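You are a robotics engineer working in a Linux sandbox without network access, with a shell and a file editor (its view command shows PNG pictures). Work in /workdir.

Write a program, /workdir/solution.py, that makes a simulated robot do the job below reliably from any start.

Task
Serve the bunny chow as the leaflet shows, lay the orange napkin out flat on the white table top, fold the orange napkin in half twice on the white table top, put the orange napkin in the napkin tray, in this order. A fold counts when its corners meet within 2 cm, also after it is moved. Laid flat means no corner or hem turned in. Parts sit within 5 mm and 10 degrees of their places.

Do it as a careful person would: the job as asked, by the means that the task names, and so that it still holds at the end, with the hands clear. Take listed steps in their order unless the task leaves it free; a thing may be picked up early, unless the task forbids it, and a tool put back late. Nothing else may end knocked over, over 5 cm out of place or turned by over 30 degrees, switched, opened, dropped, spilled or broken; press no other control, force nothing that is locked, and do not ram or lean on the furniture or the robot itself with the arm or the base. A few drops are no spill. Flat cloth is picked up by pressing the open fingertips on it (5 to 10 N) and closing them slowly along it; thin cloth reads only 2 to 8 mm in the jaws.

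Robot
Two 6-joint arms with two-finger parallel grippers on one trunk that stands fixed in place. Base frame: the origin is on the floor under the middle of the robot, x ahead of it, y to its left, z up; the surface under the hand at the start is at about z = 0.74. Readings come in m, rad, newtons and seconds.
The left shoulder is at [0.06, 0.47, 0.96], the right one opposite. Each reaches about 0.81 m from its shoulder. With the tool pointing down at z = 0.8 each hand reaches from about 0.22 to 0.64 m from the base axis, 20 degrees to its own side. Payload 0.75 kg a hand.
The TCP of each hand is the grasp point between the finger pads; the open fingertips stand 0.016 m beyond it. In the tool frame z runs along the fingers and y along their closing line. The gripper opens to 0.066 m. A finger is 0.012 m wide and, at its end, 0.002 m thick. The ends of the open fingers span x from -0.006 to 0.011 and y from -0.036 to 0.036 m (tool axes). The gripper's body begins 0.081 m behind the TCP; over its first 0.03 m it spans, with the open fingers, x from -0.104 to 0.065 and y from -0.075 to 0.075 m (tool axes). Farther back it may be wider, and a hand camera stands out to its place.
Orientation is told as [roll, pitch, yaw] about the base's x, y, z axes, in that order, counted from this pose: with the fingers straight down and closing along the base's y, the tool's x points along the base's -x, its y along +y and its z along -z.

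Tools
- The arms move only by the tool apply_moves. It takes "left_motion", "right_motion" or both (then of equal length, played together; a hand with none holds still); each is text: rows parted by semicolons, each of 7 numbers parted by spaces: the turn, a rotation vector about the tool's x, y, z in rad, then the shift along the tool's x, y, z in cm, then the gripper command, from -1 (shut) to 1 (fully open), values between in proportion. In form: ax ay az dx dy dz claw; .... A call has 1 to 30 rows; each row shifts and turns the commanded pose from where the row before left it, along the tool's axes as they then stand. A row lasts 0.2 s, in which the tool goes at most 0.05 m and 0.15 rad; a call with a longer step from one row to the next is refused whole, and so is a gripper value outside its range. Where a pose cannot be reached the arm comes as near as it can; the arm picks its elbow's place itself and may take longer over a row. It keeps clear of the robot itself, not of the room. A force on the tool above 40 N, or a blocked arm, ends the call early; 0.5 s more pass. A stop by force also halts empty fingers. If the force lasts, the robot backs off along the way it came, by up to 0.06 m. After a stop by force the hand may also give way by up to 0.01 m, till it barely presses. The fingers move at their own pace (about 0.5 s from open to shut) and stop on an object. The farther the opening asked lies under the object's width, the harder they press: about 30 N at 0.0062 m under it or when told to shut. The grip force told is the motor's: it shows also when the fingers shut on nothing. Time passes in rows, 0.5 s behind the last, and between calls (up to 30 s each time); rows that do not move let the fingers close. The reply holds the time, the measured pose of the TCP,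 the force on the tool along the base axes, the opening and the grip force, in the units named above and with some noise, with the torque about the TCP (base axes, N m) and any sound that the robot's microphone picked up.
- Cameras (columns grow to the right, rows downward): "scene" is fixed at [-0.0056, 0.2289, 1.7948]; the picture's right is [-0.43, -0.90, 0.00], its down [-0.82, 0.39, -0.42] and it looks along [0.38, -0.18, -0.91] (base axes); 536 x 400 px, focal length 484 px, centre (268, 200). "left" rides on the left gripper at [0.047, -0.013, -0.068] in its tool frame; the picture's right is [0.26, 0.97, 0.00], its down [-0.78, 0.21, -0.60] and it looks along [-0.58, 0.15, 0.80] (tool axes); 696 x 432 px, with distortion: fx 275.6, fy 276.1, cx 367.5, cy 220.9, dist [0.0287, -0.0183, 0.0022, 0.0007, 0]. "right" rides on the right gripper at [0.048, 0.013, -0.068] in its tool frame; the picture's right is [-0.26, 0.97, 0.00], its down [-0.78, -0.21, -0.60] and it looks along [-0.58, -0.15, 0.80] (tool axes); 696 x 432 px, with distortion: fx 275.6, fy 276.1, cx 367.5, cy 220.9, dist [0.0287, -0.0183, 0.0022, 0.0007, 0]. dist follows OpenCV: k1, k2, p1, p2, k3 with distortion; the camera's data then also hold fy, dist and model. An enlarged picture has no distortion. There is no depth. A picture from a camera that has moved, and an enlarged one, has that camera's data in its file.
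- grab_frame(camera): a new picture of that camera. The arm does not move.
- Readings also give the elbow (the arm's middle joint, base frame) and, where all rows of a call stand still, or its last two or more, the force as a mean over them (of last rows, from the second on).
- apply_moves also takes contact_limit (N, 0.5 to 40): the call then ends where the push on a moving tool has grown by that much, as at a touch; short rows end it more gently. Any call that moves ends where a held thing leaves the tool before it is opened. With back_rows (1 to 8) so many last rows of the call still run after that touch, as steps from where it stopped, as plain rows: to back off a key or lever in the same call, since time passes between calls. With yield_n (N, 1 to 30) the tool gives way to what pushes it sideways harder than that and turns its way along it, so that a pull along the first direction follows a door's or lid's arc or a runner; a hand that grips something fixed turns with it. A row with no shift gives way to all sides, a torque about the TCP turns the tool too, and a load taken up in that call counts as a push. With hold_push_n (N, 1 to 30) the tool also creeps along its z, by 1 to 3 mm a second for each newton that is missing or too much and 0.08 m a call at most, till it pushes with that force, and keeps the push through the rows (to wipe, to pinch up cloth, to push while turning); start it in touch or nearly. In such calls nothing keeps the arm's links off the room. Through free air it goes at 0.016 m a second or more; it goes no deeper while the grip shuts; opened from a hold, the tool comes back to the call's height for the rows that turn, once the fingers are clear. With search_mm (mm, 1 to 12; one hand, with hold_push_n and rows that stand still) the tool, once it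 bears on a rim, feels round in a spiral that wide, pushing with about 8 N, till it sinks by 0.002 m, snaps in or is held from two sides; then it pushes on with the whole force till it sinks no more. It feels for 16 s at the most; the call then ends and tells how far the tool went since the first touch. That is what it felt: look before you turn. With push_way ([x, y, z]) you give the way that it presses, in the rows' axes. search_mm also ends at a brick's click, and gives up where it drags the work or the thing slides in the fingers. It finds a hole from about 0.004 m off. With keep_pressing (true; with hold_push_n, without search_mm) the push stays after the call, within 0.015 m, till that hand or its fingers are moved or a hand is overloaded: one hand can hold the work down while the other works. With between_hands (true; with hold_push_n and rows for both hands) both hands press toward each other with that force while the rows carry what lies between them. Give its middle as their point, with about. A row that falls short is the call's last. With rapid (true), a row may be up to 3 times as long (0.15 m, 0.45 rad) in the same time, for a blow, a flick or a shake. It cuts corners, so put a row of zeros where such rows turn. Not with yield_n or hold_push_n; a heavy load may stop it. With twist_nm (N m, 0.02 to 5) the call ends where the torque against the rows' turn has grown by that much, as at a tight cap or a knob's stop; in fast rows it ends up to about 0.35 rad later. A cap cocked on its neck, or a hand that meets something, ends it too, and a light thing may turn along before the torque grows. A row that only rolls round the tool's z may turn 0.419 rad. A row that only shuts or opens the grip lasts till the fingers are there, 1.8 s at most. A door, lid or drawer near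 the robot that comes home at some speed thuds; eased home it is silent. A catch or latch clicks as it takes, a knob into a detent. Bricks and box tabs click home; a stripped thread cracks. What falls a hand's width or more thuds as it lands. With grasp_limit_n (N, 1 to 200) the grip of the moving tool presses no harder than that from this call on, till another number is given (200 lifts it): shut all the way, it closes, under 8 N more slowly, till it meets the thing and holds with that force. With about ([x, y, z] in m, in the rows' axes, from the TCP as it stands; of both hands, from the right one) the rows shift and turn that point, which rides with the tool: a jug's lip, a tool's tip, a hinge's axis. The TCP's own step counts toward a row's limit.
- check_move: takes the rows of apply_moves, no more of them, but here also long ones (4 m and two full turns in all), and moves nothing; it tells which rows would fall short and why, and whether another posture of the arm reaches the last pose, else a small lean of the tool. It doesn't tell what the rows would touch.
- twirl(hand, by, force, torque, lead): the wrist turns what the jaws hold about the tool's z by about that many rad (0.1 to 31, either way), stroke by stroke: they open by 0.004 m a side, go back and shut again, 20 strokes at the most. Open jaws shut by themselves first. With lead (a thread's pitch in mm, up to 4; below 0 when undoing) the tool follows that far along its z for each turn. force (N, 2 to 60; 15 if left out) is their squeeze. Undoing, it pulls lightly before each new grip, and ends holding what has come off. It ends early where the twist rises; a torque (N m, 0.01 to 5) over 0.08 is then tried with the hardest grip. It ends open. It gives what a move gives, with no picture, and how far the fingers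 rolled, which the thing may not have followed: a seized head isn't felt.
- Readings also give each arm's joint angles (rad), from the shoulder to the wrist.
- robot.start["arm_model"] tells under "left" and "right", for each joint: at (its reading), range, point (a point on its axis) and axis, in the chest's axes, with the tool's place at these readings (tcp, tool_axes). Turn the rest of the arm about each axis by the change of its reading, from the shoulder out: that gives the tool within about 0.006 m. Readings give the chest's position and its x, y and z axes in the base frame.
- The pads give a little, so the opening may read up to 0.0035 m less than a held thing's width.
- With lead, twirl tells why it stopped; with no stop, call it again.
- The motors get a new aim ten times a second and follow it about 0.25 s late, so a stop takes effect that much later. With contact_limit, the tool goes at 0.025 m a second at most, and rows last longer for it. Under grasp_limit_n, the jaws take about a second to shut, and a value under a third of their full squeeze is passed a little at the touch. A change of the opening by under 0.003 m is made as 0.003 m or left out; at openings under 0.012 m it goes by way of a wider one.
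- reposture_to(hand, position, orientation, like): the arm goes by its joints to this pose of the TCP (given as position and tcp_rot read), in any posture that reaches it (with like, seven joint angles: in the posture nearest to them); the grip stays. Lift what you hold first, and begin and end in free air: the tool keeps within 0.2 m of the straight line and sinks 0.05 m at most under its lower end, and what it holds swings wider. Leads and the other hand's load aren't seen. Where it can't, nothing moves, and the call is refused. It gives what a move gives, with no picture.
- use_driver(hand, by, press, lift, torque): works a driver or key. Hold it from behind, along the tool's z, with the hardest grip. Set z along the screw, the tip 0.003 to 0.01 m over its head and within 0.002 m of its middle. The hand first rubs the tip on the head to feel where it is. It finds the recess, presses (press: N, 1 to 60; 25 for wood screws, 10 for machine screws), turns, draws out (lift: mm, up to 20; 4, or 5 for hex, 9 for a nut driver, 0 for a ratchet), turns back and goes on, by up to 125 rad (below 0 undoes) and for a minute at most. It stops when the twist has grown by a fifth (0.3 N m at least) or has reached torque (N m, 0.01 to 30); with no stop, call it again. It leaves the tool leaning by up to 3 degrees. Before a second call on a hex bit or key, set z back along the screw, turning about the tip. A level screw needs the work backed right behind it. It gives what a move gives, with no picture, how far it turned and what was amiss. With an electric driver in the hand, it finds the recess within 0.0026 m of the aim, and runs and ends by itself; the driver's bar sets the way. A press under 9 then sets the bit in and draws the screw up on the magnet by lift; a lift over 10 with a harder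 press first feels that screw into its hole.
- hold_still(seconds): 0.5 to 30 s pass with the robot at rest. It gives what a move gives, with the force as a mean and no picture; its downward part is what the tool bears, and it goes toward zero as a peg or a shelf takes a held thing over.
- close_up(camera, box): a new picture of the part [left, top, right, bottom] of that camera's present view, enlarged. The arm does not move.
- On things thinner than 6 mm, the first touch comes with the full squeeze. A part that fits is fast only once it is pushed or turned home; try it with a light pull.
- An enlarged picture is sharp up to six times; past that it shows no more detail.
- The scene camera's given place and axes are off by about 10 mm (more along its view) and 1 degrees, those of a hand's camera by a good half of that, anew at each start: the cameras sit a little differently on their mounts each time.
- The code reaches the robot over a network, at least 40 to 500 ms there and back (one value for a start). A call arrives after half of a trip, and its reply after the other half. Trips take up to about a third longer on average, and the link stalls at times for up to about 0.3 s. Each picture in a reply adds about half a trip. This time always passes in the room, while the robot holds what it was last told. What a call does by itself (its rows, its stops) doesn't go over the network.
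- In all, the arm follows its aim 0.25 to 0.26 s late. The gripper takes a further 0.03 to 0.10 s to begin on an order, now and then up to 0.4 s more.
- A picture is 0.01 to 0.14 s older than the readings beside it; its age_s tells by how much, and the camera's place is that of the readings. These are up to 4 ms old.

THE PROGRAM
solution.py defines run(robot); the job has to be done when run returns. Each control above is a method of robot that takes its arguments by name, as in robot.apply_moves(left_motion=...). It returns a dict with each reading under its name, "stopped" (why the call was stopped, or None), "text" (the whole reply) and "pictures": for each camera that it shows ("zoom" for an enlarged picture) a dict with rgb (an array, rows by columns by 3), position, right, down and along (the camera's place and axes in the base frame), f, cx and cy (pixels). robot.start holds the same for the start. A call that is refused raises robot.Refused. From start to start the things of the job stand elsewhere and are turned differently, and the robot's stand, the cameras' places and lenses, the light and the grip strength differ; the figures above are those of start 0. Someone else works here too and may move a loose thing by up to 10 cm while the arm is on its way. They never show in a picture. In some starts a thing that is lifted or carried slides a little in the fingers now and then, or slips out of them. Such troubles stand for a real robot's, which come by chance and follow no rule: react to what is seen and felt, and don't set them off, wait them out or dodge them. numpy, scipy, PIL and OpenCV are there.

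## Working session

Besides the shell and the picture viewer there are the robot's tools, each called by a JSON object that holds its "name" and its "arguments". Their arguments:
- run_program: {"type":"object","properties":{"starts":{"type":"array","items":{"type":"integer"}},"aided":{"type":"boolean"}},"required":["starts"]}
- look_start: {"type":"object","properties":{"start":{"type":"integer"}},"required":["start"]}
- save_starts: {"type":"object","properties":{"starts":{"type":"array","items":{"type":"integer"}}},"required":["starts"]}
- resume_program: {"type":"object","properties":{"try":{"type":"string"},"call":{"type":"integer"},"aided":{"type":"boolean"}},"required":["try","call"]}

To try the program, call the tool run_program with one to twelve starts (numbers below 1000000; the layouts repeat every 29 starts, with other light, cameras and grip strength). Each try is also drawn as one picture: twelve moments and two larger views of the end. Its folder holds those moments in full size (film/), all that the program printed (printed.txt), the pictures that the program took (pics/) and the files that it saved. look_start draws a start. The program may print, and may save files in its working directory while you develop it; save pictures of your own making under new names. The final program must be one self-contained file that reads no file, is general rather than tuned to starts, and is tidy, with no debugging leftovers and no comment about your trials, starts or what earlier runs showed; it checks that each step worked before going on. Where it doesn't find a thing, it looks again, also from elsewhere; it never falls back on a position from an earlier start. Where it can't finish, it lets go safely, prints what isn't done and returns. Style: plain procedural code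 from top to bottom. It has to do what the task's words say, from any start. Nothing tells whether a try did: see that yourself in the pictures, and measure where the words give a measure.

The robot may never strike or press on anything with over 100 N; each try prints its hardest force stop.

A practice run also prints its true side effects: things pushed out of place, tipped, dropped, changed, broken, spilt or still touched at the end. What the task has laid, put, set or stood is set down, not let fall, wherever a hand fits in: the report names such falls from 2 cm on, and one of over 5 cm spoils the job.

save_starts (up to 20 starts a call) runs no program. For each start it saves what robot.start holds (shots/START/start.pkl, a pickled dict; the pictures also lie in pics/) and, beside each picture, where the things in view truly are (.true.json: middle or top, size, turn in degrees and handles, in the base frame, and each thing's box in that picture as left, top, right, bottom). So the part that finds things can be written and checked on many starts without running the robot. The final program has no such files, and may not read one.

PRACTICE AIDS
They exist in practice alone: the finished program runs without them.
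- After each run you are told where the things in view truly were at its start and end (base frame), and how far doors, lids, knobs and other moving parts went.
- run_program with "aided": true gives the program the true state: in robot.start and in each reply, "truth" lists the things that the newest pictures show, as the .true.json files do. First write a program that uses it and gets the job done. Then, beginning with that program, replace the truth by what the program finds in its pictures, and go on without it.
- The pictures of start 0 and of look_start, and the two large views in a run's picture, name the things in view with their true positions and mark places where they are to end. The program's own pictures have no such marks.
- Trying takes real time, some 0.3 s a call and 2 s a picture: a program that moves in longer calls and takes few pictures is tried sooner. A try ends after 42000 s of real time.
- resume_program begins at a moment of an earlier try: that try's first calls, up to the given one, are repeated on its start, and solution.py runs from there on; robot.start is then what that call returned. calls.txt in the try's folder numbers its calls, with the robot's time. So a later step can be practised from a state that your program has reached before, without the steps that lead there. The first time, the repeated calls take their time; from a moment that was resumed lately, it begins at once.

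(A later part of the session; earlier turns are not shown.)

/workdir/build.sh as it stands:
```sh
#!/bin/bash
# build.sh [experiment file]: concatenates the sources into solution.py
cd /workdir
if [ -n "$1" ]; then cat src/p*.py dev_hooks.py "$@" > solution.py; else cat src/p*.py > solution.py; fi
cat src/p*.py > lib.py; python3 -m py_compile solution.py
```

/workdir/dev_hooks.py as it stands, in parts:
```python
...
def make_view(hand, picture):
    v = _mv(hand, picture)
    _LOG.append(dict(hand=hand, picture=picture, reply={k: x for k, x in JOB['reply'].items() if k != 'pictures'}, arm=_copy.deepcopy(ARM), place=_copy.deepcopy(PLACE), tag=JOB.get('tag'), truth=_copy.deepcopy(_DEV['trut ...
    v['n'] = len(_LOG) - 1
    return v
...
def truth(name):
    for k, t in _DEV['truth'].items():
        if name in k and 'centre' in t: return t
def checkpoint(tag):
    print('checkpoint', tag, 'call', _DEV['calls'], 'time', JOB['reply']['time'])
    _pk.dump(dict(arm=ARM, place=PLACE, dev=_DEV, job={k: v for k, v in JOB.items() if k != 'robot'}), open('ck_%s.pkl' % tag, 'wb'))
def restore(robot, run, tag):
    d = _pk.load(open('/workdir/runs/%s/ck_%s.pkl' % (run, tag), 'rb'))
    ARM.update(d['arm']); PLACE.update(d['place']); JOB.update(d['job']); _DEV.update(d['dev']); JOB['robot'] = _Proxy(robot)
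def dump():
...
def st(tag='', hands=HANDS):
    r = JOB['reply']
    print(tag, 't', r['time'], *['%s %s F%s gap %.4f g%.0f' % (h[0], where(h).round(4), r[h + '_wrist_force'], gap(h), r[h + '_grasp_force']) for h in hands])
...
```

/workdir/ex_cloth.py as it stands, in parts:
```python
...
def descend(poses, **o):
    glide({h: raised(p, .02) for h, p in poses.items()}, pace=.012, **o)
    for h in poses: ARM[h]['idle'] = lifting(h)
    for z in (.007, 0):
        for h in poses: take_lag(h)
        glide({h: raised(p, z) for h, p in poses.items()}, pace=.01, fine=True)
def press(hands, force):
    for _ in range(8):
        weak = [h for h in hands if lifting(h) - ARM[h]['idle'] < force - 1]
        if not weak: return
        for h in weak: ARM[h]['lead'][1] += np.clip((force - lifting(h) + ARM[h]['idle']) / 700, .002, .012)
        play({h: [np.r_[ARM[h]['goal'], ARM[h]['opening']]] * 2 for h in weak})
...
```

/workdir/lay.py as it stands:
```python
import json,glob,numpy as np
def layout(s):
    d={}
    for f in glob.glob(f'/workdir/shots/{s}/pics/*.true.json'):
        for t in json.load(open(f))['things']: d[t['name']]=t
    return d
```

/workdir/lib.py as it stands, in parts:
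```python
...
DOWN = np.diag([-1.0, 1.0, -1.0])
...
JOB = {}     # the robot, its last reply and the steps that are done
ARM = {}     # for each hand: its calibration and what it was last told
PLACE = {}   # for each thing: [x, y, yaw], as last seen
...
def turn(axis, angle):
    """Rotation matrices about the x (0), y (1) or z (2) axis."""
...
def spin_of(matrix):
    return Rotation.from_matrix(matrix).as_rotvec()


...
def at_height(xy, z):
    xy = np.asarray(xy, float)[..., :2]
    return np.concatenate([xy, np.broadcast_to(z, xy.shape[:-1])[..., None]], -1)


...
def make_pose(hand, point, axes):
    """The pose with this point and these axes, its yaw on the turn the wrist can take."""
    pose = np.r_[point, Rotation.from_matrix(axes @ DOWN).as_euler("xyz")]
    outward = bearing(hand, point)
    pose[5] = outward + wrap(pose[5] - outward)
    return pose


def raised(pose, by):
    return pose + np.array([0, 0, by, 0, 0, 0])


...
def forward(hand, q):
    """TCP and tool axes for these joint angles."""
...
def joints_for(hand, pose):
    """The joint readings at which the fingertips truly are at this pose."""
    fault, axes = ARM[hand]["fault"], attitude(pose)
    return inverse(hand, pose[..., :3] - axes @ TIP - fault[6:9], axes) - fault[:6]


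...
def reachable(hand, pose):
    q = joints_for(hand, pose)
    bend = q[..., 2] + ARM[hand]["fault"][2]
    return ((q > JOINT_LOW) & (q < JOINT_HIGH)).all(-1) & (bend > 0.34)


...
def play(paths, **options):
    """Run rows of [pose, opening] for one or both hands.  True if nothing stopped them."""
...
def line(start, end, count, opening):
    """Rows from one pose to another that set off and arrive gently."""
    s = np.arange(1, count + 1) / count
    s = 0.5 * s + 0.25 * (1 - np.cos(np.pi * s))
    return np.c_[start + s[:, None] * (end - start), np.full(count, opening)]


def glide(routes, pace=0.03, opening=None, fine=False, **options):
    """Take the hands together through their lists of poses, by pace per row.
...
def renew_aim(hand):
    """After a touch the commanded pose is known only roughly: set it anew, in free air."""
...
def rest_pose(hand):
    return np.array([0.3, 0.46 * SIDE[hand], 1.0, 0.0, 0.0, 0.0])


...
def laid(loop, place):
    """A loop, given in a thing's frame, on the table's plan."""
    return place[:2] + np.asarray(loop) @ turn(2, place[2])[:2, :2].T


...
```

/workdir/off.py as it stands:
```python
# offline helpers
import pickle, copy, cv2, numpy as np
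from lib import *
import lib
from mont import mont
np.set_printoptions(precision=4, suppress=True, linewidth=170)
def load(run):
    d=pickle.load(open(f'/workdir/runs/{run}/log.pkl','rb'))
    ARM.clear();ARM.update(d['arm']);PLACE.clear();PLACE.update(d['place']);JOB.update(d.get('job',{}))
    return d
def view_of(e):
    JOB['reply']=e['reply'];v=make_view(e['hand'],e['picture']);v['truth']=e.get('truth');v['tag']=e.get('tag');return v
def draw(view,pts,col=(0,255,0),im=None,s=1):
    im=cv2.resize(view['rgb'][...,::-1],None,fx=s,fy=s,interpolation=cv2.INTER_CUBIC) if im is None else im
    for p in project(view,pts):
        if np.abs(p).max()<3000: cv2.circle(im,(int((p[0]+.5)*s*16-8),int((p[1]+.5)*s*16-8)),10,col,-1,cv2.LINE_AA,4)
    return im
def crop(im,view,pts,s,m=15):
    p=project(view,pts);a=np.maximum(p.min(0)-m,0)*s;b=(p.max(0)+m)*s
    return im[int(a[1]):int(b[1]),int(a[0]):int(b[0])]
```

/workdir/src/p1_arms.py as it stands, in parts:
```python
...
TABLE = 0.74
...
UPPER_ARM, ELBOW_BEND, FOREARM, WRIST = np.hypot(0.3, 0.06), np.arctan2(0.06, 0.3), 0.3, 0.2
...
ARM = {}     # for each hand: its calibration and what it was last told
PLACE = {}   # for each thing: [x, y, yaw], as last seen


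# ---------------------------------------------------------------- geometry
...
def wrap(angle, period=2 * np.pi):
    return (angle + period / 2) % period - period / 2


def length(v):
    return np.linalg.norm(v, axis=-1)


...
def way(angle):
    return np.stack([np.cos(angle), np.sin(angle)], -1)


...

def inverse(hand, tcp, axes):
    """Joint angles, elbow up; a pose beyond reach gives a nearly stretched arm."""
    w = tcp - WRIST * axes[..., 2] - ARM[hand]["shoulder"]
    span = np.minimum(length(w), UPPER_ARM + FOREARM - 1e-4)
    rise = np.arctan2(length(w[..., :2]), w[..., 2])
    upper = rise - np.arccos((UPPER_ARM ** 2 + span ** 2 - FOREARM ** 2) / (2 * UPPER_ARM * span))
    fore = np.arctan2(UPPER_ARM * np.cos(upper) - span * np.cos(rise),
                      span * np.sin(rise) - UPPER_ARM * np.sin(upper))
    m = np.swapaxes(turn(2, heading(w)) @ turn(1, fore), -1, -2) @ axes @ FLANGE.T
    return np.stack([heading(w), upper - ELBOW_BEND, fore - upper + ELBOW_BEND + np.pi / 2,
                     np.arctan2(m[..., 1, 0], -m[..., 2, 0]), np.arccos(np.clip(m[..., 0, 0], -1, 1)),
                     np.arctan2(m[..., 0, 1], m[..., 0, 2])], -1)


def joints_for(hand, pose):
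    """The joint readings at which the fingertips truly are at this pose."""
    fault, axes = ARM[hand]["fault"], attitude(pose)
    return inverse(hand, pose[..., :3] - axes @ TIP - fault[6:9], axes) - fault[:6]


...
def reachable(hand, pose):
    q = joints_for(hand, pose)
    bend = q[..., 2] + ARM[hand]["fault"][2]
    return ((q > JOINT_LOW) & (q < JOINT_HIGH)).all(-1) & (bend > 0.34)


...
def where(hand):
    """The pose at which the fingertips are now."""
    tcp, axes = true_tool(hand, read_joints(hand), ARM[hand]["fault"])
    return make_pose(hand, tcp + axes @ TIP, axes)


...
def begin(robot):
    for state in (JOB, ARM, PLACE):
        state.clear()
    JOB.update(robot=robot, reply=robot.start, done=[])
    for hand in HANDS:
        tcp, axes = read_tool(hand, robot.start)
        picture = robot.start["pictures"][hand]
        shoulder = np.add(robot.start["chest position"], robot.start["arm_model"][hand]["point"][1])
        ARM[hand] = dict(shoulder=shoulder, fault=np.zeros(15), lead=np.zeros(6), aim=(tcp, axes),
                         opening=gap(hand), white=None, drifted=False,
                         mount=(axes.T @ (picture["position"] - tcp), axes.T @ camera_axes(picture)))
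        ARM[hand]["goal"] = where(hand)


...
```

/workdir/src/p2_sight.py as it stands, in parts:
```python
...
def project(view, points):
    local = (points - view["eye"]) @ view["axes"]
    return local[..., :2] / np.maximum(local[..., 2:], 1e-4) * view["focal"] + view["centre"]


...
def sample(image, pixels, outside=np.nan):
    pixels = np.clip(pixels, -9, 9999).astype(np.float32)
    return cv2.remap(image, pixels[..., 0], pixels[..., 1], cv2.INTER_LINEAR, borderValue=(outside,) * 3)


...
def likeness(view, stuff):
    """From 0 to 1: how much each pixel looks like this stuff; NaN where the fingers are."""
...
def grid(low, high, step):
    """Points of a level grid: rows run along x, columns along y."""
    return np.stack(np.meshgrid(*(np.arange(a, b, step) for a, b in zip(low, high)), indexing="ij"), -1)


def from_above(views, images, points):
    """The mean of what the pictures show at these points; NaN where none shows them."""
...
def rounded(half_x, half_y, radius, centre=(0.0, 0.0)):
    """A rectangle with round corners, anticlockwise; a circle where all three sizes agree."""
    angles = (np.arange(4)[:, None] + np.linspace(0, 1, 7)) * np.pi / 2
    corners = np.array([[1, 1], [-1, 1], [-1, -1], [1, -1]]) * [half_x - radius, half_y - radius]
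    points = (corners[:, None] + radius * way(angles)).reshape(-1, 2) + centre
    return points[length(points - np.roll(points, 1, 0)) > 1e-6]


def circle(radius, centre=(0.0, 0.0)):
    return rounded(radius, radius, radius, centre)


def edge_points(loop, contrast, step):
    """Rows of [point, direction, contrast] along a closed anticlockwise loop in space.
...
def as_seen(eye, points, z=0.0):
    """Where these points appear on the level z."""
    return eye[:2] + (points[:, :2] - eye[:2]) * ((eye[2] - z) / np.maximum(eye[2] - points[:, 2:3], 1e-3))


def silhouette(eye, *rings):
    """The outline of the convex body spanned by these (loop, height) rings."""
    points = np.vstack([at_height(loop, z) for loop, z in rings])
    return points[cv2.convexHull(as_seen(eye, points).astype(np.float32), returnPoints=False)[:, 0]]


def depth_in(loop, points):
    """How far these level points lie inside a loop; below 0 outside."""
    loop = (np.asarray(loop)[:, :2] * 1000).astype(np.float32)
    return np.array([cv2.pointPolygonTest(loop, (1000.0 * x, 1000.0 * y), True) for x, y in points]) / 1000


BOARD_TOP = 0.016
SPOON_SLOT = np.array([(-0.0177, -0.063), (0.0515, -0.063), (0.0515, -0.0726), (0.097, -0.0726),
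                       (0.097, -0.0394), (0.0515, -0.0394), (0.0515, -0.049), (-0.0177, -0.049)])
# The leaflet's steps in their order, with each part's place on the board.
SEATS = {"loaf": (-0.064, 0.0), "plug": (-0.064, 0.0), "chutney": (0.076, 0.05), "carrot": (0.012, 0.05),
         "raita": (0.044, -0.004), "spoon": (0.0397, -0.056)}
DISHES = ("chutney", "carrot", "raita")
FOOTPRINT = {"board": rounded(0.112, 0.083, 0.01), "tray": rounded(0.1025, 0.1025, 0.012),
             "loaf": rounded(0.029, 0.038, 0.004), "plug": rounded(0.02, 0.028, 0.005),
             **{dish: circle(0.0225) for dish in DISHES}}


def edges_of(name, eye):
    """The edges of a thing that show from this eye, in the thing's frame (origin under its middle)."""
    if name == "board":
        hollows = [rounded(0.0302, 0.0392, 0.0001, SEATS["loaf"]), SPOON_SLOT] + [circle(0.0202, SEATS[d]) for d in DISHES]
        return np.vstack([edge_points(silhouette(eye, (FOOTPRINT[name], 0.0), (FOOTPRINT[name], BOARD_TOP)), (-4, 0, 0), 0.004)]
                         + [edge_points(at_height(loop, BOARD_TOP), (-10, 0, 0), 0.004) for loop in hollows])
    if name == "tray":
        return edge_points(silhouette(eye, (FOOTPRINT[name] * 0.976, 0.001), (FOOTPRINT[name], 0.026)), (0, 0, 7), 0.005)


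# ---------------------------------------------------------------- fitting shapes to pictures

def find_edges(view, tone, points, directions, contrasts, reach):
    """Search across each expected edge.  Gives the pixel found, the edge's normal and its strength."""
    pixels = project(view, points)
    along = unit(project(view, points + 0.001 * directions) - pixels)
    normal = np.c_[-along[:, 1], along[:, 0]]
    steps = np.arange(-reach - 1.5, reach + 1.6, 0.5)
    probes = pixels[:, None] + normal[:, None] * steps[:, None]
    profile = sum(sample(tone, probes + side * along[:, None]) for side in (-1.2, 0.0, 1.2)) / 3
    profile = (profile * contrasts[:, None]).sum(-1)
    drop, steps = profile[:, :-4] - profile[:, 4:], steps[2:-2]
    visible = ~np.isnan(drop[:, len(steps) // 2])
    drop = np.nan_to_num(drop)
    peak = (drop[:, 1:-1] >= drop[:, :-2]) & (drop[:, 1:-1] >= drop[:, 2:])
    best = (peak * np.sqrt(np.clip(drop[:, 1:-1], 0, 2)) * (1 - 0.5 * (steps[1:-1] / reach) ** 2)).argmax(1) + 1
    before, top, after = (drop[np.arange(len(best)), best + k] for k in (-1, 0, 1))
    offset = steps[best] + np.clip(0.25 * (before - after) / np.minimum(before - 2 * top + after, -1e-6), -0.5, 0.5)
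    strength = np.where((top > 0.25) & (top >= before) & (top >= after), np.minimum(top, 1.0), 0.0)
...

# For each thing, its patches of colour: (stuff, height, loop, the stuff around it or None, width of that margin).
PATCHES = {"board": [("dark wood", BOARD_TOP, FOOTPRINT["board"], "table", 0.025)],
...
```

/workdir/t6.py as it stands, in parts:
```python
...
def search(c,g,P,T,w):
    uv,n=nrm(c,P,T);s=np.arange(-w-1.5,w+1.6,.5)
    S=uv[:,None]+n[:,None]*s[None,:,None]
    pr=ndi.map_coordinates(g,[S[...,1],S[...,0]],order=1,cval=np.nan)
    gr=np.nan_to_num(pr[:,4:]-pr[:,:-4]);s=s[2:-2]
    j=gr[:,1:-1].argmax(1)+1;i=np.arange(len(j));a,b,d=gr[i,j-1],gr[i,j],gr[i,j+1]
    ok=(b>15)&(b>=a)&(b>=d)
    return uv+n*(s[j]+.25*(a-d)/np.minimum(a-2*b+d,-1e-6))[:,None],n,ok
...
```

View /workdir/v/a.png

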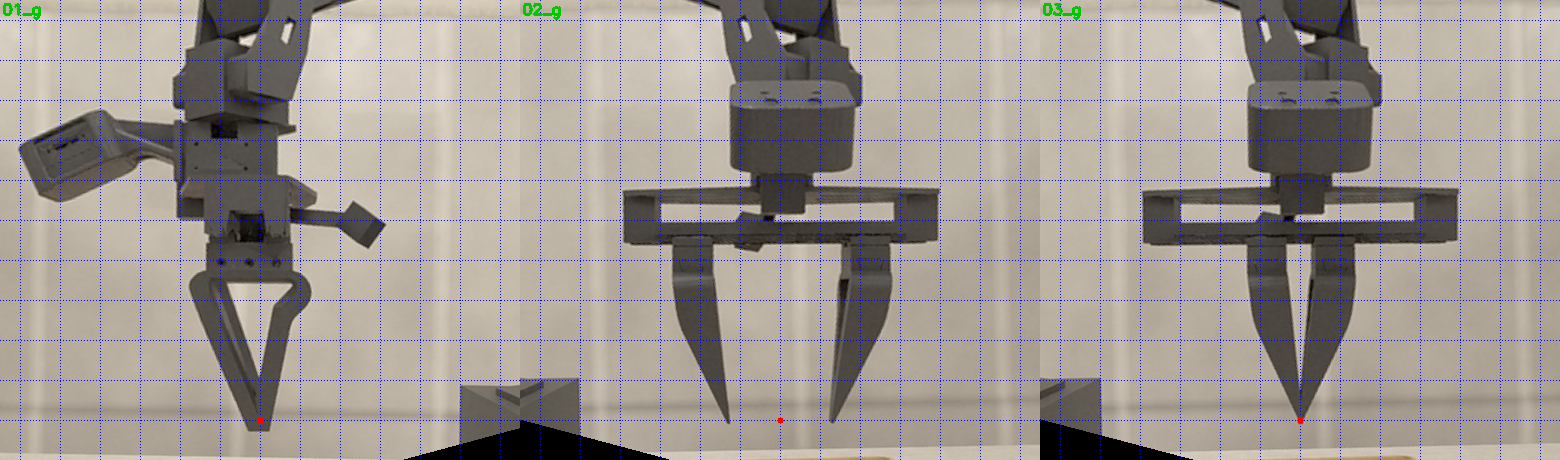

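```bash
cd /workdir; cat > e6.py <<'E'
def chk(h,poses):
    aims=[ARM[h]['aim'],*zip(*forward(h,joints_for(h,np.array(poses))))]
    rows=[np.r_[spin_of(a.T@b),a.T@(q-p)*100,1] for (p,a),(q,b) in zip(aims,aims[1:])]
    r=JOB['robot'].check_move(**{h+'_motion':';'.join(' '.join('%.5f'%v for v in row) for row in rows)});return r
def run(robot):
    restore(robot,'041_start1','survey')
    glide({'left':rest_pose('left')});h='right';first=1
    for y in (-.42,-.25,-.1):
      for yaw,roll in ((0,0),(np.pi/2,0),(np.pi/2,.25),(np.pi/2,-.25),(-np.pi/2,0),(np.pi*.9,0)):
        for z in (.756,.80):
          p=np.array([.3,y,z,roll,0,yaw]);xs=np.arange(.30,.149,-.01)
          ps=[raised(p,.1),p]+[np.r_[x,p[1:]] for x in xs[1:]]
          r=chk(h,ps)
          if first: print(r);first=0
          import re
          t=r['text'];m=re.search(r'row (\d+)',t)
          print(y,round(yaw,2),roll,z,'x',round(.32-.01*int(m.group(1)),2) if m else None,t[m.start():m.start()+70] if m else '', reachable(h,np.array(ps)).sum())
E
./build.sh e6.py
```

```text
(no output)
```

{"name": "resume_program", "arguments": {"try": "041_start1", "call": 50, "aided": true}}

```text
start 1: the program ran to its end; ended at 98 s after 37 calls; force stops 0; side effects: none; picture: runs/043_start1/film.png
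truly, at the start (base frame, m): serving board middle [0.341, -0.168, 0.748], turned -96.0 degrees; curry-filled loaf middle [0.492, -0.443, 0.77], turned 79.0 degrees; bread plug middle [0.586, 0.037, 0.752], turned -86.0 degrees; sambal spoon middle [0.469, -0.121, 0.746], turned 88.0 degrees; carrot sambal dish middle [0.535, -0.325, 0.756], turned -18.0 degrees; chutney dish middle [0.553, -0.059, 0.756], turned -13.0 degrees; raita dish middle [0.334, -0.352, 0.756], turned 115.0 degrees; orange napkin middle [0.475, 0.188, 0.755], its own corners [[0.447, 0.202, 0.74], [0.418, 0.111, 0.76], [0.496, 0.051, 0.741], [0.566, 0.292, 0.741]], 38% lying open; white table top top [0.556, 0.04, 0.74], turned -90.0 degrees; tray top [0.38, 0.401, 0.745], turned -88.0 degrees; leaflet middle [0.769, -0.151, 0.873], turned -91.0 degrees; napkin tray middle [0.38, 0.401, 0.754], turned -88.0 degrees
truly, at the end (base frame, m): serving board middle [0.341, -0.168, 0.748], turned -96.0 degrees; curry-filled loaf middle [0.492, -0.443, 0.77], turned 79.0 degrees; bread plug middle [0.586, 0.037, 0.752], turned -86.0 degrees; sambal spoon middle [0.469, -0.121, 0.746], turned 88.0 degrees; carrot sambal dish middle [0.535, -0.325, 0.756], turned -18.0 degrees; chutney dish middle [0.553, -0.059, 0.756], turned -13.0 degrees; raita dish middle [0.334, -0.352, 0.756], turned 115.0 degrees; orange napkin middle [0.475, 0.188, 0.755], its own corners [[0.447, 0.202, 0.74], [0.418, 0.111, 0.76], [0.496, 0.051, 0.741], [0.566, 0.292, 0.741]], 38% lying open; white table top top [0.556, 0.04, 0.74], turned -90.0 degrees; tray top [0.38, 0.401, 0.745], turned -88.0 degrees; napkin tray middle [0.38, 0.401, 0.754], turned -88.0 degrees
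6: the arm would m 14
-0.42 2.83 0 0.8 x 0.23 row 9, 10, 11, 12, 13, 14, 15, 16, 17 (row 9: the arm would meet the r 16
-0.25 0 0 0.756 x 0.2 row 12, 13, 14, 15, 16, 17 (row 12: the arm would meet the robot's bod 17
-0.25 0 0 0.8 x 0.18 row 14, 15, 16, 17 (row 14: the arm would meet the robot's body; short 17
-0.25 1.57 0 0.756 x 0.23 row 9, 10, 11, 12, 13, 14, 15, 16, 17 (row 9: the arm would meet the r 17
-0.25 1.57 0 0.8 x 0.22 row 10, 11, 12, 13, 14, 15, 16, 17 (row 10: the arm would meet the rob 17
-0.25 1.57 0.25 0.756 x 0.21 row 11, 12, 13, 14, 15, 16, 17 (row 11: the arm would meet the robot's 17
-0.25 1.57 0.25 0.8 x 0.21 row 11, 12, 13, 14, 15, 16, 17 (row 11: the arm would meet the robot's 17
-0.25 1.57 -0.25 0.756 x 0.27 row 5, 6, 7, 8, 9, 10, 11, 12, 13, 14, 15, 16, 17 (row 5: the arm woul 17
-0.25 1.57 -0.25 0.8 x 0.24 row 8, 9, 10, 11, 12, 13, 14, 15, 16, 17 (row 8: the arm would meet th 17
-0.25 -1.57 0 0.756 x 0.23 row 9, 10, 11, 12, 13, 14, 15, 16, 17 (row 9: the arm would meet the r 17
-0.25 -1.57 0 0.8 x 0.22 row 10, 11, 12, 13, 14, 15, 16, 17 (row 10: the arm would meet the rob 17
-0.25 2.83 0 0.756 x 0.22 row 10, 11, 12, 13, 14, 15, 16, 17 (row 10: the arm would meet the rob 17
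-0.25 2.83 0 0.8 x 0.2 row 12, 13, 14, 15, 16, 17 (row 12: the arm would meet the robot's bod 17
-0.1 0 0 0.756 x 0.2 row 12, 13, 14, 15, 16, 17 (row 12: the arm would meet the robot's bod 17
-0.1 0 0 0.8 x 0.18 row 14, 15, 16, 17 (row 14: the arm would meet the robot's body; short 17
-0.1 1.57 0 0.756 x 0.23 row 9, 10, 11, 12, 13, 14, 15, 16, 17 (row 9: the arm would meet the r 17
-0.1 1.57 0 0.8 x 0.22 row 10, 11, 12, 13, 14, 15, 16, 17 (row 10: the arm would meet the rob 17
-0.1 1.57 0.25 0.756 x 0.21 row 11, 12, 13, 14, 15, 16, 17 (row 11: the arm would meet the robot's 17
-0.1 1.57 0.25 0.8 x 0.21 row 11, 12, 13, 14, 15, 16, 17 (row 11: the arm would meet the robot's 17
-0.1 1.57 -0.25 0.756 x 0.27 row 5, 6, 7, 8, 9, 10, 11, 12, 13, 14, 15, 16, 17 (row 5: the arm woul 17
-0.1 1.57 -0.25 0.8 x 0.24 row 8, 9, 10, 11, 12, 13, 14, 15, 16, 17 (row 8: the arm would meet th 17
-0.1 -1.57 0 0.756 x 0.23 row 9, 10, 11, 12, 13, 14, 15, 16, 17 (row 9: the arm would meet the r 17
-0.1 -1.57 0 0.8 x 0.22 row 10, 11, 12, 13, 14, 15, 16, 17 (row 10: the arm would meet the rob 17
-0.1 2.83 0 0.756 x 0.21 row 11, 12, 13, 14, 15, 16, 17 (row 11: the arm would meet the robot's 17
-0.1 2.83 0 0.8 x 0.2 row 12, 13, 14, 15, 16, 17 (row 12: the arm would meet the robot's bod 17
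```

```bash
cd /workdir; head -14 runs/043_start1/printed.txt | cut -c1-900; python3 - <<'E'
from lay import *
for s in range(29):
    d=layout(s);b=d['serving board'];a=np.radians(b['yaw']);R=np.array([[np.cos(a),-np.sin(a)],[np.sin(a),np.cos(a)]])
    p=b['centre'][:2]+R@[.02,-.056];t=d.get('white table top')
    print(s,p.round(3),b['yaw'],round(t['top'][0]-.32,3) if t else None,end=' | ')
E
```

```text
{'stopped': None, 'text': "right hand would fall short: row 10, 11, 12, 13, 14, 15, 16, 17 (row 10: the arm would meet the robot's body; short by 0.007 m and 0.0 rad; no clear posture reaches the last pose from here)", 'right hand would fall short': "row 10, 11, 12, 13, 14, 15, 16, 17 (row 10: the arm would meet the robot's body; short by 0.007 m and 0.0 rad; no clear posture reaches the last pose from here)", 'truth': [{'name': 'serving board', 'centre': [0.341, -0.168, 0.748], 'size': [0.224, 0.166, 0.016], 'yaw': -96.0, 'tilt': 0, 'foot_top_z': [0.74, 0.756]}, {'name': 'curry-filled loaf', 'centre': [0.492, -0.443, 0.77], 'size': [0.058, 0.076, 0.06], 'yaw': 79.0, 'tilt': 0, 'foot_top_z': [0.74, 0.8]}, {'name': 'bread plug', 'centre': [0.586, 0.037, 0.752], 'size': [0.04, 0.056, 0.024], 'yaw': -86.0, 'tilt': 0, 'foot_top_z': [0.74, 0.764]}, {'name': 'sambal spoon', 'centre': [0.469, -
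-0.42 0 0 0.756 x 0.22 row 10, 11, 12, 13, 14, 15, 16, 17 (row 10: the arm would meet the rob 15
-0.42 0 0 0.8 x 0.2 row 12, 13, 14, 15, 16, 17 (row 12: the arm would meet the robot's bod 17
-0.42 1.57 0 0.756 x 0.24 row 8, 9, 10, 11, 12, 13, 14, 15, 16, 17 (row 8: the arm would meet th 15
-0.42 1.57 0 0.8 x 0.23 row 9, 10, 11, 12, 13, 14, 15, 16, 17 (row 9: the arm would meet the r 16
-0.42 1.57 0.25 0.756 x 0.22 row 10, 11, 12, 13, 14, 15, 16, 17 (row 10: the arm would meet the rob 17
-0.42 1.57 0.25 0.8 x 0.21 row 11, 12, 13, 14, 15, 16, 17 (row 11: the arm would meet the robot's 17
-0.42 1.57 -0.25 0.756 x 0.27 row 5, 6, 7, 8, 9, 10, 11, 12, 13, 14, 15, 16, 17 (row 5: the arm woul 1
-0.42 1.57 -0.25 0.8 x 0.25 row 7, 8, 9, 10, 11, 12, 13, 14, 15, 16, 17 (row 7: the arm would meet 11
-0.42 -1.57 0 0.756 x 0.24 row 8, 9, 10, 11, 12, 13, 14, 15, 16, 17 (row 8: the arm would meet th 14
-0.42 -1.57 0 0.8 x 0.23 row 9, 10, 11, 12, 13, 14, 15, 16, 17 (row 9: the arm would meet the r 16
-0.42 2.83 0 0.756 x 0.26 row 6, 7, 8, 9, 10, 11, 12, 13, 14, 15, 16, 17 (row 6: the arm would m 14
-0.42 2.83 0 0.8 x 0.23 row 9, 10, 11, 12, 13, 14, 15, 16, 17 (row 9: the arm would meet the r 16
-0.25 0 0 0.756 x 0.2 row 12, 13, 14, 15, 16, 17 (row 12: the arm would meet the robot's bod 17
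0 [ 0.235 -0.225] -93.0 None | 1 [ 0.283 -0.182] -96.0 0.236 | 2 [ 0.37 -0.2 ] 91.0 0.186 | 3 [ 0.207 -0.215] -91.0 0.136 | 4 [ 0.25  -0.245] -90.0 0.186 | 5 [ 0.274 -0.293] -88.0 0.236 | 6 [ 0.469 -0.048] 92.0 0.286 | 7 [ 0.258 -0.099] -88.0 0.186 | 8 [ 0.238 -0.09 ] -87.0 0.186 | 9 [ 0.192 -0.32 ] -82.0 0.136 | 10 [ 0.3   -0.145] -90.0 0.236 | 11 [ 0.276 -0.194] -87.0 0.236 | 12 [ 0.302 -0.271] -80.0 0.236 | 13 [ 0.264 -0.241] -88.0 0.186 | 14 [ 0.286 -0.131] -89.0 0.236 | 15 [ 0.184 -0.148] -95.0 0.136 | 16 [ 0.248 -0.019] -95.0 0.186 | 17 [0.417 0.003] 90.0 0.236 | 18 [ 0.25  -0.145] -90.0 0.186 | 19 [ 0.293 -0.213] -100.0 0.236 | 20 [ 0.289 -0.223] -93.0 0.186 | 21 [ 0.286 -0.306] -71.0 0.186 | 22 [ 0.273 -0.328] -81.0 0.186 | 23 [ 0.263 -0.188] -90.0 0.186 | 24 [ 0.247 -0.199] -85.0 0.186 | 25 [ 0.233 -0.197] -89.0 0.186 | 26 [ 0.249 -0.184] -96.0 0.186 | 27 [ 0.293 -0.299] -4.0 0.136 | 28 [ 0.193 -0.254] -81.0 0.136 | 
```

```bash
cd /workdir; cat > e6.py <<'E'
def bd(tag): t=truth('board');print(tag,t['centre'],t['yaw'],end=' ');st('',['right'])
def run(robot):
    restore(robot,'041_start1','survey')
    glide({'left':rest_pose('left')});h='right'
    c=laid([.003,-.018],PLACE['board']);P=make_pose(h,at_height(c,.756),turn(2,PLACE['board'][2]+np.pi)@DOWN)
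    for F,d in((8,(-.03,0)),(12,(0,.06))):
        glide({h:[raised(P,.1),raised(P,.05)]},opening=.016);descend({h:P});press([h],F);bd('pressed')
        Q=P.copy();Q[:2]+=d
        for s in (.33,.66,1):
            glide({h:P+s*(Q-P)},pace=.008,fine=True);bd(F)
        P=Q;glide({h:raised(P,.05)});bd('up')
    for F,d in((5,(.03,-.06)),(10,(0,.03))):
        descend({h:P});Q=P.copy();Q[:2]+=d
        play({h:[np.r_[P,.016]]*5},hold_push_n=F);bd('pressed');Q[2]=ARM[h]['goal'][2]
        play({h:line(ARM[h]['goal'],Q,9,.016)},hold_push_n=F);bd('hold %d'%F)
        Q[2]=.756;P=Q;glide({h:raised(P,.05)});bd('up');renew_aim(h);bd('renew')
E
./build.sh ex_cloth.py e6.py
```

```text
(no output)
```

{"name": "resume_program", "arguments": {"try": "041_start1", "call": 50, "aided": true}}

```text
start 1: the program ran to its end; ended at 133 s after 33 calls; force stops 0; side effects: none; picture: runs/044_start1/film.png
truly, at the start (base frame, m): serving board middle [0.341, -0.168, 0.748], turned -96.0 degrees; curry-filled loaf middle [0.492, -0.443, 0.77], turned 79.0 degrees; bread plug middle [0.586, 0.037, 0.752], turned -86.0 degrees; sambal spoon middle [0.469, -0.121, 0.746], turned 88.0 degrees; carrot sambal dish middle [0.535, -0.325, 0.756], turned -18.0 degrees; chutney dish middle [0.553, -0.059, 0.756], turned -13.0 degrees; raita dish middle [0.334, -0.352, 0.756], turned 115.0 degrees; orange napkin middle [0.475, 0.188, 0.755], its own corners [[0.447, 0.202, 0.74], [0.418, 0.111, 0.76], [0.496, 0.051, 0.741], [0.566, 0.292, 0.741]], 38% lying open; white table top top [0.556, 0.04, 0.74], turned -90.0 degrees; tray top [0.38, 0.401, 0.745], turned -88.0 degrees; leaflet middle [0.769, -0.151, 0.873], turned -91.0 degrees; napkin tray middle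 [0.38, 0.401, 0.754], turned -88.0 degrees
truly, at the end (base frame, m): serving board middle [0.364, -0.166, 0.748], turned -95.0 degrees; curry-filled loaf middle [0.492, -0.443, 0.77], turned 79.0 degrees; bread plug middle [0.586, 0.037, 0.752], turned -86.0 degrees; sambal spoon middle [0.469, -0.121, 0.746], turned 88.0 degrees; carrot sambal dish middle [0.535, -0.325, 0.756], turned -18.0 degrees; chutney dish middle [0.553, -0.059, 0.756], turned -13.0 degrees; raita dish middle [0.334, -0.352, 0.756], turned 115.0 degrees; orange napkin middle [0.475, 0.188, 0.755], its own corners [[0.447, 0.202, 0.74], [0.418, 0.111, 0.76], [0.496, 0.051, 0.741], [0.566, 0.292, 0.741]], 38% lying open; white table top top [0.556, 0.04, 0.74], turned -90.0 degrees; tray top [0.38, 0.401, 0.745], turned -88.0 degrees; napkin tray middle [0.38, 0.401, 0.754], turned -88.0 degrees; leaflet middle [0.769, -0.151, 0.873], turned -91.0 degrees
pressed [0.341, -0.168, 0.748] -96.0  t 92.2 r [ 0.3192 -0.1689  0.7557  0.0025  0.0012  1.4612] F[-2.4, -3.7, 11.6] gap 0.0157 g0
8 [0.341, -0.168, 0.748] -96.0  t 93.5 r [ 0.3187 -0.1686  0.7556 -0.0047 -0.0024  1.4558] F[5.7, 3.1, 7.1] gap 0.0164 g1
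8 [0.341, -0.168, 0.748] -96.0  t 94.9 r [ 0.3108 -0.1691  0.7556 -0.0071 -0.0015  1.4553] F[10.0, 5.6, 6.5] gap 0.0168 g2
8 [0.34, -0.168, 0.748] -96.0  t 96.3 r [ 0.3002 -0.1696  0.7553 -0.0077  0.0016  1.4549] F[8.8, 3.7, 6.2] gap 0.0168 g1
up [0.34, -0.168, 0.748] -96.0  t 97.6 r [ 0.2844 -0.1729  0.7935  0.0161  0.0316  1.4624] F[-0.7, -0.2, -6.8] gap 0.0161 g0
pressed [0.34, -0.168, 0.748] -96.0  t 104.8 r [ 0.2904 -0.1676  0.7553  0.0013  0.0023  1.457 ] F[-0.4, -0.4, 15.5] gap 0.0157 g0
12 [0.343, -0.16, 0.748] -97.0  t 106.3 r [ 0.2957 -0.1557  0.7553  0.002   0.0078  1.437 ] F[-5.9, -12.7, 19.7] gap 0.0157 g0
12 [0.344, -0.149, 0.748] -97.0  t 108.0 r [ 0.2986 -0.1379  0.7554  0.0021  0.0081  1.4341] F[-4.2, -11.8, 14.8] gap 0.0161 g0
12 [0.345, -0.137, 0.748] -97.0  t 109.6 r [ 0.3    -0.1177  0.755   0.0011  0.0084  1.4354] F[-3.1, -13.3, 16.9] gap 0.0161 g0
up [0.345, -0.137, 0.748] -97.0  t 110.9 r [ 0.2862 -0.1147  0.7893  0.0175  0.0335  1.4586] F[0.3, 1.0, -6.6] gap 0.0161 g0
pressed [0.345, -0.137, 0.748] -97.0  t 116.9 r [ 0.2904 -0.1066  0.755  -0.0006 -0.0034  1.4582] F[-1.3, -2.7, 9.8] gap 0.0157 g0
hold 5 [0.363, -0.167, 0.748] -95.0  t 119.6 r [ 0.3122 -0.1523  0.7557 -0.0091 -0.0197  1.4887] F[2.5, 11.0, 9.0] gap 0.0157 g0
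up [0.363, -0.169, 0.748] -94.0  t 121.0 r [ 0.3144 -0.174   0.7874  0.0227  0.0255  1.465 ] F[-0.5, -0.2, -6.2] gap 0.0161 g0
renew [0.363, -0.169, 0.748] -94.0  t 122.1 r [ 0.3142 -0.1746  0.7908  0.0229  0.0274  1.4653] F[-0.6, -0.7, -7.5] gap 0.0161 g0
pressed [0.363, -0.169, 0.748] -94.0  t 128.0 r [ 0.3212 -0.1658  0.7558 -0.0044 -0.0037  1.458 ] F[-2.2, -3.1, 9.8] gap 0.0157 g0
hold 10 [0.364, -0.166, 0.748] -95.0  t 130.8 r [ 0.3283 -0.1404  0.7554 -0.0079 -0.0103  1.4483] F[-5.3, -12.1, 14.7] gap 0.0161 g0
up [0.364, -0.166, 0.748] -95.0  t 132.1 r [ 0.3148 -0.1451  0.785   0.0198  0.0308  1.4635] F[0.9, 1.2, -6.5] gap 0.0161 g0
renew [0.364, -0.166, 0.748] -95.0  t 133.3 r [ 0.3152 -0.1448  0.7897  0.0211  0.0336  1.4621] F[-0.2, -0.6, -6.1] gap 0.0161 g0
```

```bash
cd /workdir; python3 - <<'E'
s=open('src/p2_sight.py').read()
a=s.index('BOARD_TOP = 0.016');b=s.index('# ---------------------------------------------------------------- fitting shapes')
s=s[:a]+'''BOARD_TOP = 0.016
SPOON_SLOT = np.array([(-0.0177, -0.063), (0.0515, -0.063), (0.0515, -0.0726), (0.097, -0.0726),
                       (0.097, -0.0394), (0.0515, -0.0394), (0.0515, -0.049), (-0.0177, -0.049)])
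# The leaflet's steps in their order: each part's place on the board and the height of its underside.
SEATS = {"loaf": (-0.064, 0.0, 0.01), "plug": (-0.064, 0.0, 0.062), "chutney": (0.076, 0.05, 0.01),
         "carrot": (0.012, 0.05, 0.01), "raita": (0.044, -0.004, 0.01), "spoon": (0.0397, -0.056, 0.01)}
DISHES = ("chutney", "carrot", "raita")
# Half length, half width, corner radius and height.
SIZE = {"board": (0.112, 0.083, 0.01, BOARD_TOP), "tray": (0.1025, 0.1025, 0.012, 0.028),
        "loaf": (0.029, 0.038, 0.004, 0.06), "plug": (0.02, 0.028, 0.005, 0.024),
        "spoon": (0.0555, 0.015, 0.012, 0.012), "heap": (0.07, 0.07, 0.07, 0.06),
        **{dish: (0.0222, 0.0222, 0.0222, 0.032) for dish in DISHES}}
FOOTPRINT = {name: rounded(*size[:3]) for name, size in SIZE.items()}
PERIOD = {"board": np.pi, "tray": np.pi / 2, "loaf": np.pi, "plug": np.pi, "spoon": 2 * np.pi}
CAVITY = rounded(0.022, 0.03, 0.0001)
HANDLE = np.array([(-0.0555, -1.0), (-0.02, -1.0), (0.018, -0.8), (0.018, 0.8), (-0.02, 1.0), (-0.0555, 1.0)])
BOWL = circle(1.0) * [0.0205, 0.015]
# Convex bodies, each as (loop, height) rings.
BODIES = {"board": [[(FOOTPRINT["board"], 0.0), (FOOTPRINT["board"], BOARD_TOP)]],
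          "tray": [[(FOOTPRINT["tray"] * 0.976, 0.001), (FOOTPRINT["tray"], 0.026)]],
          "loaf": [[(FOOTPRINT["loaf"], 0.0), (FOOTPRINT["loaf"], 0.06)]],
          "plug": [[(rounded(0.02 - inset, 0.028 - inset, 0.005 - inset), z)
                    for inset, z in ((0.002, 0.001), (0.0, 0.005), (0.0, 0.019), (0.002, 0.023))]],
          "spoon": [[(HANDLE * [1, 0.0058 * np.sin(a)], 0.006 - 0.0058 * np.cos(a)) for a in np.arange(1, 6) * np.pi / 6],
                    [(BOWL * 0.75 + [0.035, 0], 0.001), (BOWL + [0.035, 0], 0.009)]],
          **{dish: [[(circle(0.019), 0.0), (FOOTPRINT[dish], 0.031)]] for dish in DISHES}}
FILLING = {"chutney": (-2.5, 3, 0), "carrot": (-1, 5, 0), "raita": (0, -4, 10)}


def edges_of(name, eye):
    """The edges of a thing that show from this eye, in the thing's frame (origin under its middle)."""
    outlines = [silhouette(eye, *rings) for rings in BODIES[name]]
    if name == "board":
        hollows = [rounded(0.0302, 0.0392, 0.0001, SEATS["loaf"][:2]), SPOON_SLOT] + [circle(0.0202, SEATS[d][:2]) for d in DISHES]
        return np.vstack([edge_points(outlines[0], (-4, 0, 0), 0.004)]
                         + [edge_points(at_height(loop, BOARD_TOP), (-10, 0, 0), 0.004) for loop in hollows])
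    if name == "tray":
        return edge_points(outlines[0], (0, 0, 7), 0.005)
    if name == "loaf":
        return np.vstack([edge_points(outlines[0], (0, 0, 8), 0.004), edge_points(at_height(CAVITY, 0.06), (-2, 3, 0), 0.002)])
    if name == "plug":
        return edge_points(outlines[0], (0, 0, 11), 0.002)
    if name == "spoon":
        rows = [edge_points(loop, (0, 2, 6), 0.002) for loop in outlines]
        return np.vstack([mine[depth_in(as_seen(eye, theirs), as_seen(eye, mine)) < -0.001] for mine, theirs in zip(rows, outlines[::-1])])
    filling, mouth = at_height(circle(0.0188), 0.025), at_height(circle(0.0197), 0.031)
    rows = [edge_points(loop, FILLING[name], 0.002) for loop in (filling, mouth)]
    rows = [mine[depth_in(as_seen(eye, theirs), as_seen(eye, mine)) > 0] for mine, theirs in zip(rows, (mouth, filling))]
    if name != "carrot":
        rows.append(edge_points(at_height(circle(0.021), 0.032), (3, 0, 0), 0.002))
    return np.vstack(rows)


'''+s[b:]
a=s.index('# For each thing, its patches')
s=s[:a]+'''# For each thing, its patch of colour: stuff, height, loops, the stuff around it (or any other) and that margin's width.
PATCH = {"board": ("dark wood", BOARD_TOP, [FOOTPRINT["board"]], "table", 0.025),
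         "tray": ("pale wood", 0.02, [FOOTPRINT["tray"]], "table", 0.025),
         "loaf": ("orange", 0.058, [CAVITY * 0.95], "bread", 0.007),
         "plug": ("bread", 0.018, [FOOTPRINT["plug"]], None, 0.016),
         "spoon": ("pale wood", 0.007, [HANDLE * [1, 0.0055], BOWL + [0.035, 0]], None, 0.01),
         "chutney": ("chutney", 0.027, [circle(0.017)], None, 0.014),
         "carrot": ("orange", 0.027, [circle(0.017)], None, 0.014),
         "raita": ("raita", 0.027, [circle(0.017)], None, 0.014)}


def spot(views, name, low, high, level=0.0, avoid=()):
    """The place in this area where the pictures look most like the thing, and a score up to 1."""
    stuff, z, loops, around, width = PATCH[name]
    step = 0.004 if name in ("board", "tray") else 0.002
    half = int((length(FOOTPRINT[name]).max() + width) / step) + 1
    points = at_height(grid(np.asarray(low) - half * step, np.asarray(high) + half * step, step), TABLE + level + z)
    inner = from_above(views, [likeness(view, stuff) for view in views], points)
    outer = from_above(views, [likeness(view, around) for view in views], points) if around else 1 - inner
    inner, outer = np.nan_to_num(inner, nan=0.3), np.nan_to_num(outer, nan=0.5)
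    middles = points[half:-half, half:-half]
    allowed = np.all([distance_to(thing, middles)[0] > 0.008 for thing in avoid], axis=0)
    best = (np.r_[np.add(low, high) / 2, 0.0], 0.0)
    for yaw in np.arange(0, PERIOD.get(name, 0.1), 0.1):
        mask = np.zeros((2 * half + 1,) * 2, np.uint8)
        for loop in loops:
            cv2.fillConvexPoly(mask, np.round((laid(loop, np.r_[0, 0, yaw])[:, ::-1] / step + half) * 16).astype(np.int32), 1, shift=4)
        away = cv2.distanceTransform(1 - mask, cv2.DIST_L2, 3) * step
        score = allowed * 1.0
        for image, kernel in ((inner, mask), (outer, (away > step) & (away < width))):
            score = score * cv2.matchTemplate(image, (kernel / kernel.sum()).astype(np.float32), cv2.TM_CCORR)
        if score.max() > best[1]:
            best = (np.r_[middles[np.unravel_index(score.argmax(), score.shape)][:2], yaw], float(score.max()))
    return best


def own_frame(place, points):
    return (points[..., :2] - place[:2]) @ turn(2, place[2])[:2, :2]


def distance_to(name, points):
    """How far these points lie beside a thing, and how far above it."""
    half_x, half_y, radius, height = SIZE[name]
    beyond = np.abs(own_frame(PLACE[name], points)) - [half_x - radius, half_y - radius]
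    beside = length(np.maximum(beyond, 0)) + np.minimum(beyond.max(-1), 0) - radius
    return beside, points[..., 2] - TABLE - LEVEL.get(name, 0.0) - height


# The leaflet leans back from its lower edge, whose middle and direction are its place.
LEAFLET_HALF, LEAFLET_HEIGHT, LEAFLET_SLOPE = 0.21, 0.265, 0.45


def before_leaflet(points):
    return LEAFLET_SLOPE * (points[..., 2] - TABLE) - own_frame(PLACE["leaflet"], points)[..., 0]


def behind_leaflet(eye, points):
    if "leaflet" not in PLACE:
        return np.zeros(points.shape[:-1], bool)
    ahead, beyond = before_leaflet(eye), np.minimum(before_leaflet(points), 0)
    crossing = eye + (points - eye) * (ahead / (ahead - beyond + 1e-9))[..., None]
    return (beyond < 0) & (np.abs(own_frame(PLACE["leaflet"], crossing)[..., 1]) < LEAFLET_HALF + 0.015)


def find_leaflet(views):
    """Its lower edge shows as the nearest thin dark line of its length on the table."""
    step, best = 0.0015, (0.0, None)
    points = at_height(grid((0.42, -0.7), (0.85, 0.6), step), TABLE + 0.002)
    valleys = []
    for view in views:
        light = cv2.GaussianBlur(sample(np.where(view["free"], view["hue"][..., 0], np.nan), project(view, points)), (5, 3), 0)
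        valleys.append(np.minimum(np.roll(light, 3, 0), np.roll(light, -3, 0)) - light)
    valleys = np.array(valleys)
    seen = (~np.isnan(valleys)).sum(0)
    line_like = np.nan_to_num(np.clip(valleys / 0.08, -0.3, 1)).sum(0) / np.maximum(seen, 1)
    line_like = ndimage.maximum_filter1d(line_like, 3, axis=0).astype(np.float32)
    span = int(2 * LEAFLET_HALF / step)
    for yaw in np.arange(-0.3, 0.3, 0.008):
        shear = np.array([[1, 0, 0], [-np.tan(yaw), 1, np.tan(yaw) * points.shape[1] / 2]])
        straight = cv2.warpAffine(line_like, shear, line_like.shape[::-1], flags=cv2.WARP_INVERSE_MAP | cv2.INTER_LINEAR)
        score = cv2.blur(straight, (span, 1), borderType=cv2.BORDER_CONSTANT)
        score = score - 0.5 * (cv2.blur(straight, (span + 80, 1), borderType=cv2.BORDER_CONSTANT) * (span + 80) - score * span) / 80
        row, column = np.unravel_index(score.argmax(), score.shape)
        if score.max() > best[0]:
            x, y = points[row, column, :2]
            best = (float(score.max()), np.array([x - np.tan(yaw) * (column - points.shape[1] / 2) * step - 0.003, y, yaw]))
    return best[1], best[0]
'''
open('src/p2_sight.py','w').write(s)
s=open('src/p1_arms.py').read()
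s=s.replace('''PLACE = {}   # for each thing: [x, y, yaw], as last seen
''','''PLACE = {}   # for each thing: [x, y, yaw], as last seen
LEVEL = {}   # for each thing that is not on the table top itself: the height of its underside
''').replace("for state in (JOB, ARM, PLACE):","for state in (JOB, ARM, PLACE, LEVEL):")
s=s.replace('''def inverse(hand, tcp, axes):
    """Joint angles, elbow up; a pose beyond reach gives a nearly stretched arm."""
    w = tcp - WRIST * axes[..., 2] - ARM[hand]["shoulder"]
    span = np.minimum(length(w), UPPER_ARM + FOREARM - 1e-4)''','''def inverse(hand, tcp, axes, longest=UPPER_ARM + FOREARM - 1e-4):
    """Joint angles, elbow up; a pose beyond reach gives the arm stretched towards it."""
    w = tcp - WRIST * axes[..., 2] - ARM[hand]["shoulder"]
    span = np.minimum(length(w), longest)''')
s=s.replace("fault[6:9], axes) - fault[:6]","fault[6:9], axes, 0.602) - fault[:6]").replace("(bend > 0.34)","(bend > 0.46)")
open('src/p1_arms.py','w').write(s)
s=open('dev_hooks.py').read()
s=s.replace("dict(arm=ARM, place=PLACE, dev=_DEV,","dict(arm=ARM, place=PLACE, level=LEVEL, dev=_DEV,").replace("PLACE.update(d['place']); JOB","PLACE.update(d['place']); LEVEL.update(d.get('level', {})); JOB").replace("place=_copy.deepcopy(PLACE), tag","place=_copy.deepcopy(PLACE), level=dict(LEVEL), tag")
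open('dev_hooks.py','w').write(s)
E
./build.sh; cat > t13.py <<'E'
from off import *
import time
from lay import layout
NM={'loaf':'curry-filled loaf','plug':'bread plug','spoon':'sambal spoon','chutney':'chutney dish','carrot':'carrot sambal dish','raita':'raita dish'}
for run in ('041_start1','041_start6','041_start16','041_start27','010_start0','010_start4','010_start13','017_start22'):
    d=load(run);vs=[view_of(e) for e in d['log'][:6]];s=int(run.split('start')[1]);L=layout(s);L.update(d['log'][-1].get('truth') or {})
    t0=time.time();PLACE['leaflet'],sc=find_leaflet(vs);l=L['leaflet'];a=np.radians(l['yaw']+90)
    print(run,'leaflet',(PLACE['leaflet']-np.r_[l['centre'][:2]-.0965*way(a),a]).round(3),round(sc,2),round(time.time()-t0,1),end=' ')
    L=layout(s);av=['board','tray']
    for n in NM:
        p,sc=spot(vs,n,(.15,-.7),(.75,.3),avoid=av);PLACE[n]=p;av.append(n);t=L[NM[n]]
        print('|',n,((p[:2]-t['centre'][:2])*1e3).round().astype(int),round(np.degrees(wrap(p[2]-np.radians(t['yaw']),PERIOD[n]))) if n in PERIOD else '',round(sc,2),end=' ')
    print(round(time.time()-t0,1))
E
python3 t13.py
```

```text
041_start1 leaflet [-0.252  0.037  0.005] 0.49 0.2 | loaf [-2  1] 1 0.76 | plug [-6  5] 9 0.78 | spoon [-179  411] 4 0.41 | chutney [-363  349]  0.34 | carrot [-99 547]  0.45 | raita [-2  0]  0.99 2.2
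041_start6 leaflet [-0.003 -0.006 -0.007] 0.53 0.2 | loaf [ 0 -2] 0 0.72 | plug [ 0 -2] 0 0.89 | spoon [ 2 -3] -3 0.83 | chutney [ 2 -3]  0.75 | carrot [ 1 -3]  0.65 | raita [ 1 -4]  0.81 2.0
041_start16 leaflet [-0.     0.001 -0.017] 0.66 0.2 | loaf [ 5 -3] 0 0.8 | plug [ 2 -1] 1 0.94 | spoon [ 6 -2] -1 0.89 | chutney [ 5 -2]  0.83 | carrot [ 4 -4]  0.8 | raita [ 2 -2]  0.97 2.2
041_start27 leaflet [-0.005 -0.002 -0.011] 0.69 0.2 | loaf [ 1 -3] -3 0.64 | plug [-1  0] -3 0.95 | spoon [-1  0] 0 0.87 | chutney [ 0 -3]  0.83 | carrot [-1 -2]  0.83 | raita [ 0 -3]  0.99 2.2
010_start0 leaflet [-0.002  0.006  0.007] 0.58 0.2 | loaf [2 6] -2 0.75 | plug [-1  6] 6 0.82 | spoon [3 6] 1 0.84 | chutney [6 4]  0.88 | carrot [2 7]  0.76 | raita [5 3]  0.99 2.1
010_start4 leaflet [-0.002 -0.002  0.001] 0.44 0.2 | loaf [1 1] 0 0.84 | plug [0 0] 0 0.94 | spoon [0 1] 2 0.81 | chutney [0 2]  0.81 | carrot [0 2]  0.87 | raita [2 1]  0.96 2.1
010_start13 leaflet [-0.004  0.008 -0.005] 0.48 0.2 | loaf [-2  4] 0 0.8 | plug [-4  7] -3 0.95 | spoon [-1  6] 2 0.64 | chutney [-2  3]  0.86 | carrot [0 3]  0.77 | raita [-1  3]  0.98 2.2
017_start22 leaflet [-0.009 -0.008 -0.004] 0.66 0.2 | loaf [-7 -3] -2 0.8 | plug [-7 -3] 0 0.95 | spoon [-2 -5] 0 0.81 | chutney [-5 -5]  0.89 | carrot [-6 -6]  0.82 | raita [-4 -6]  0.96 2.1
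```

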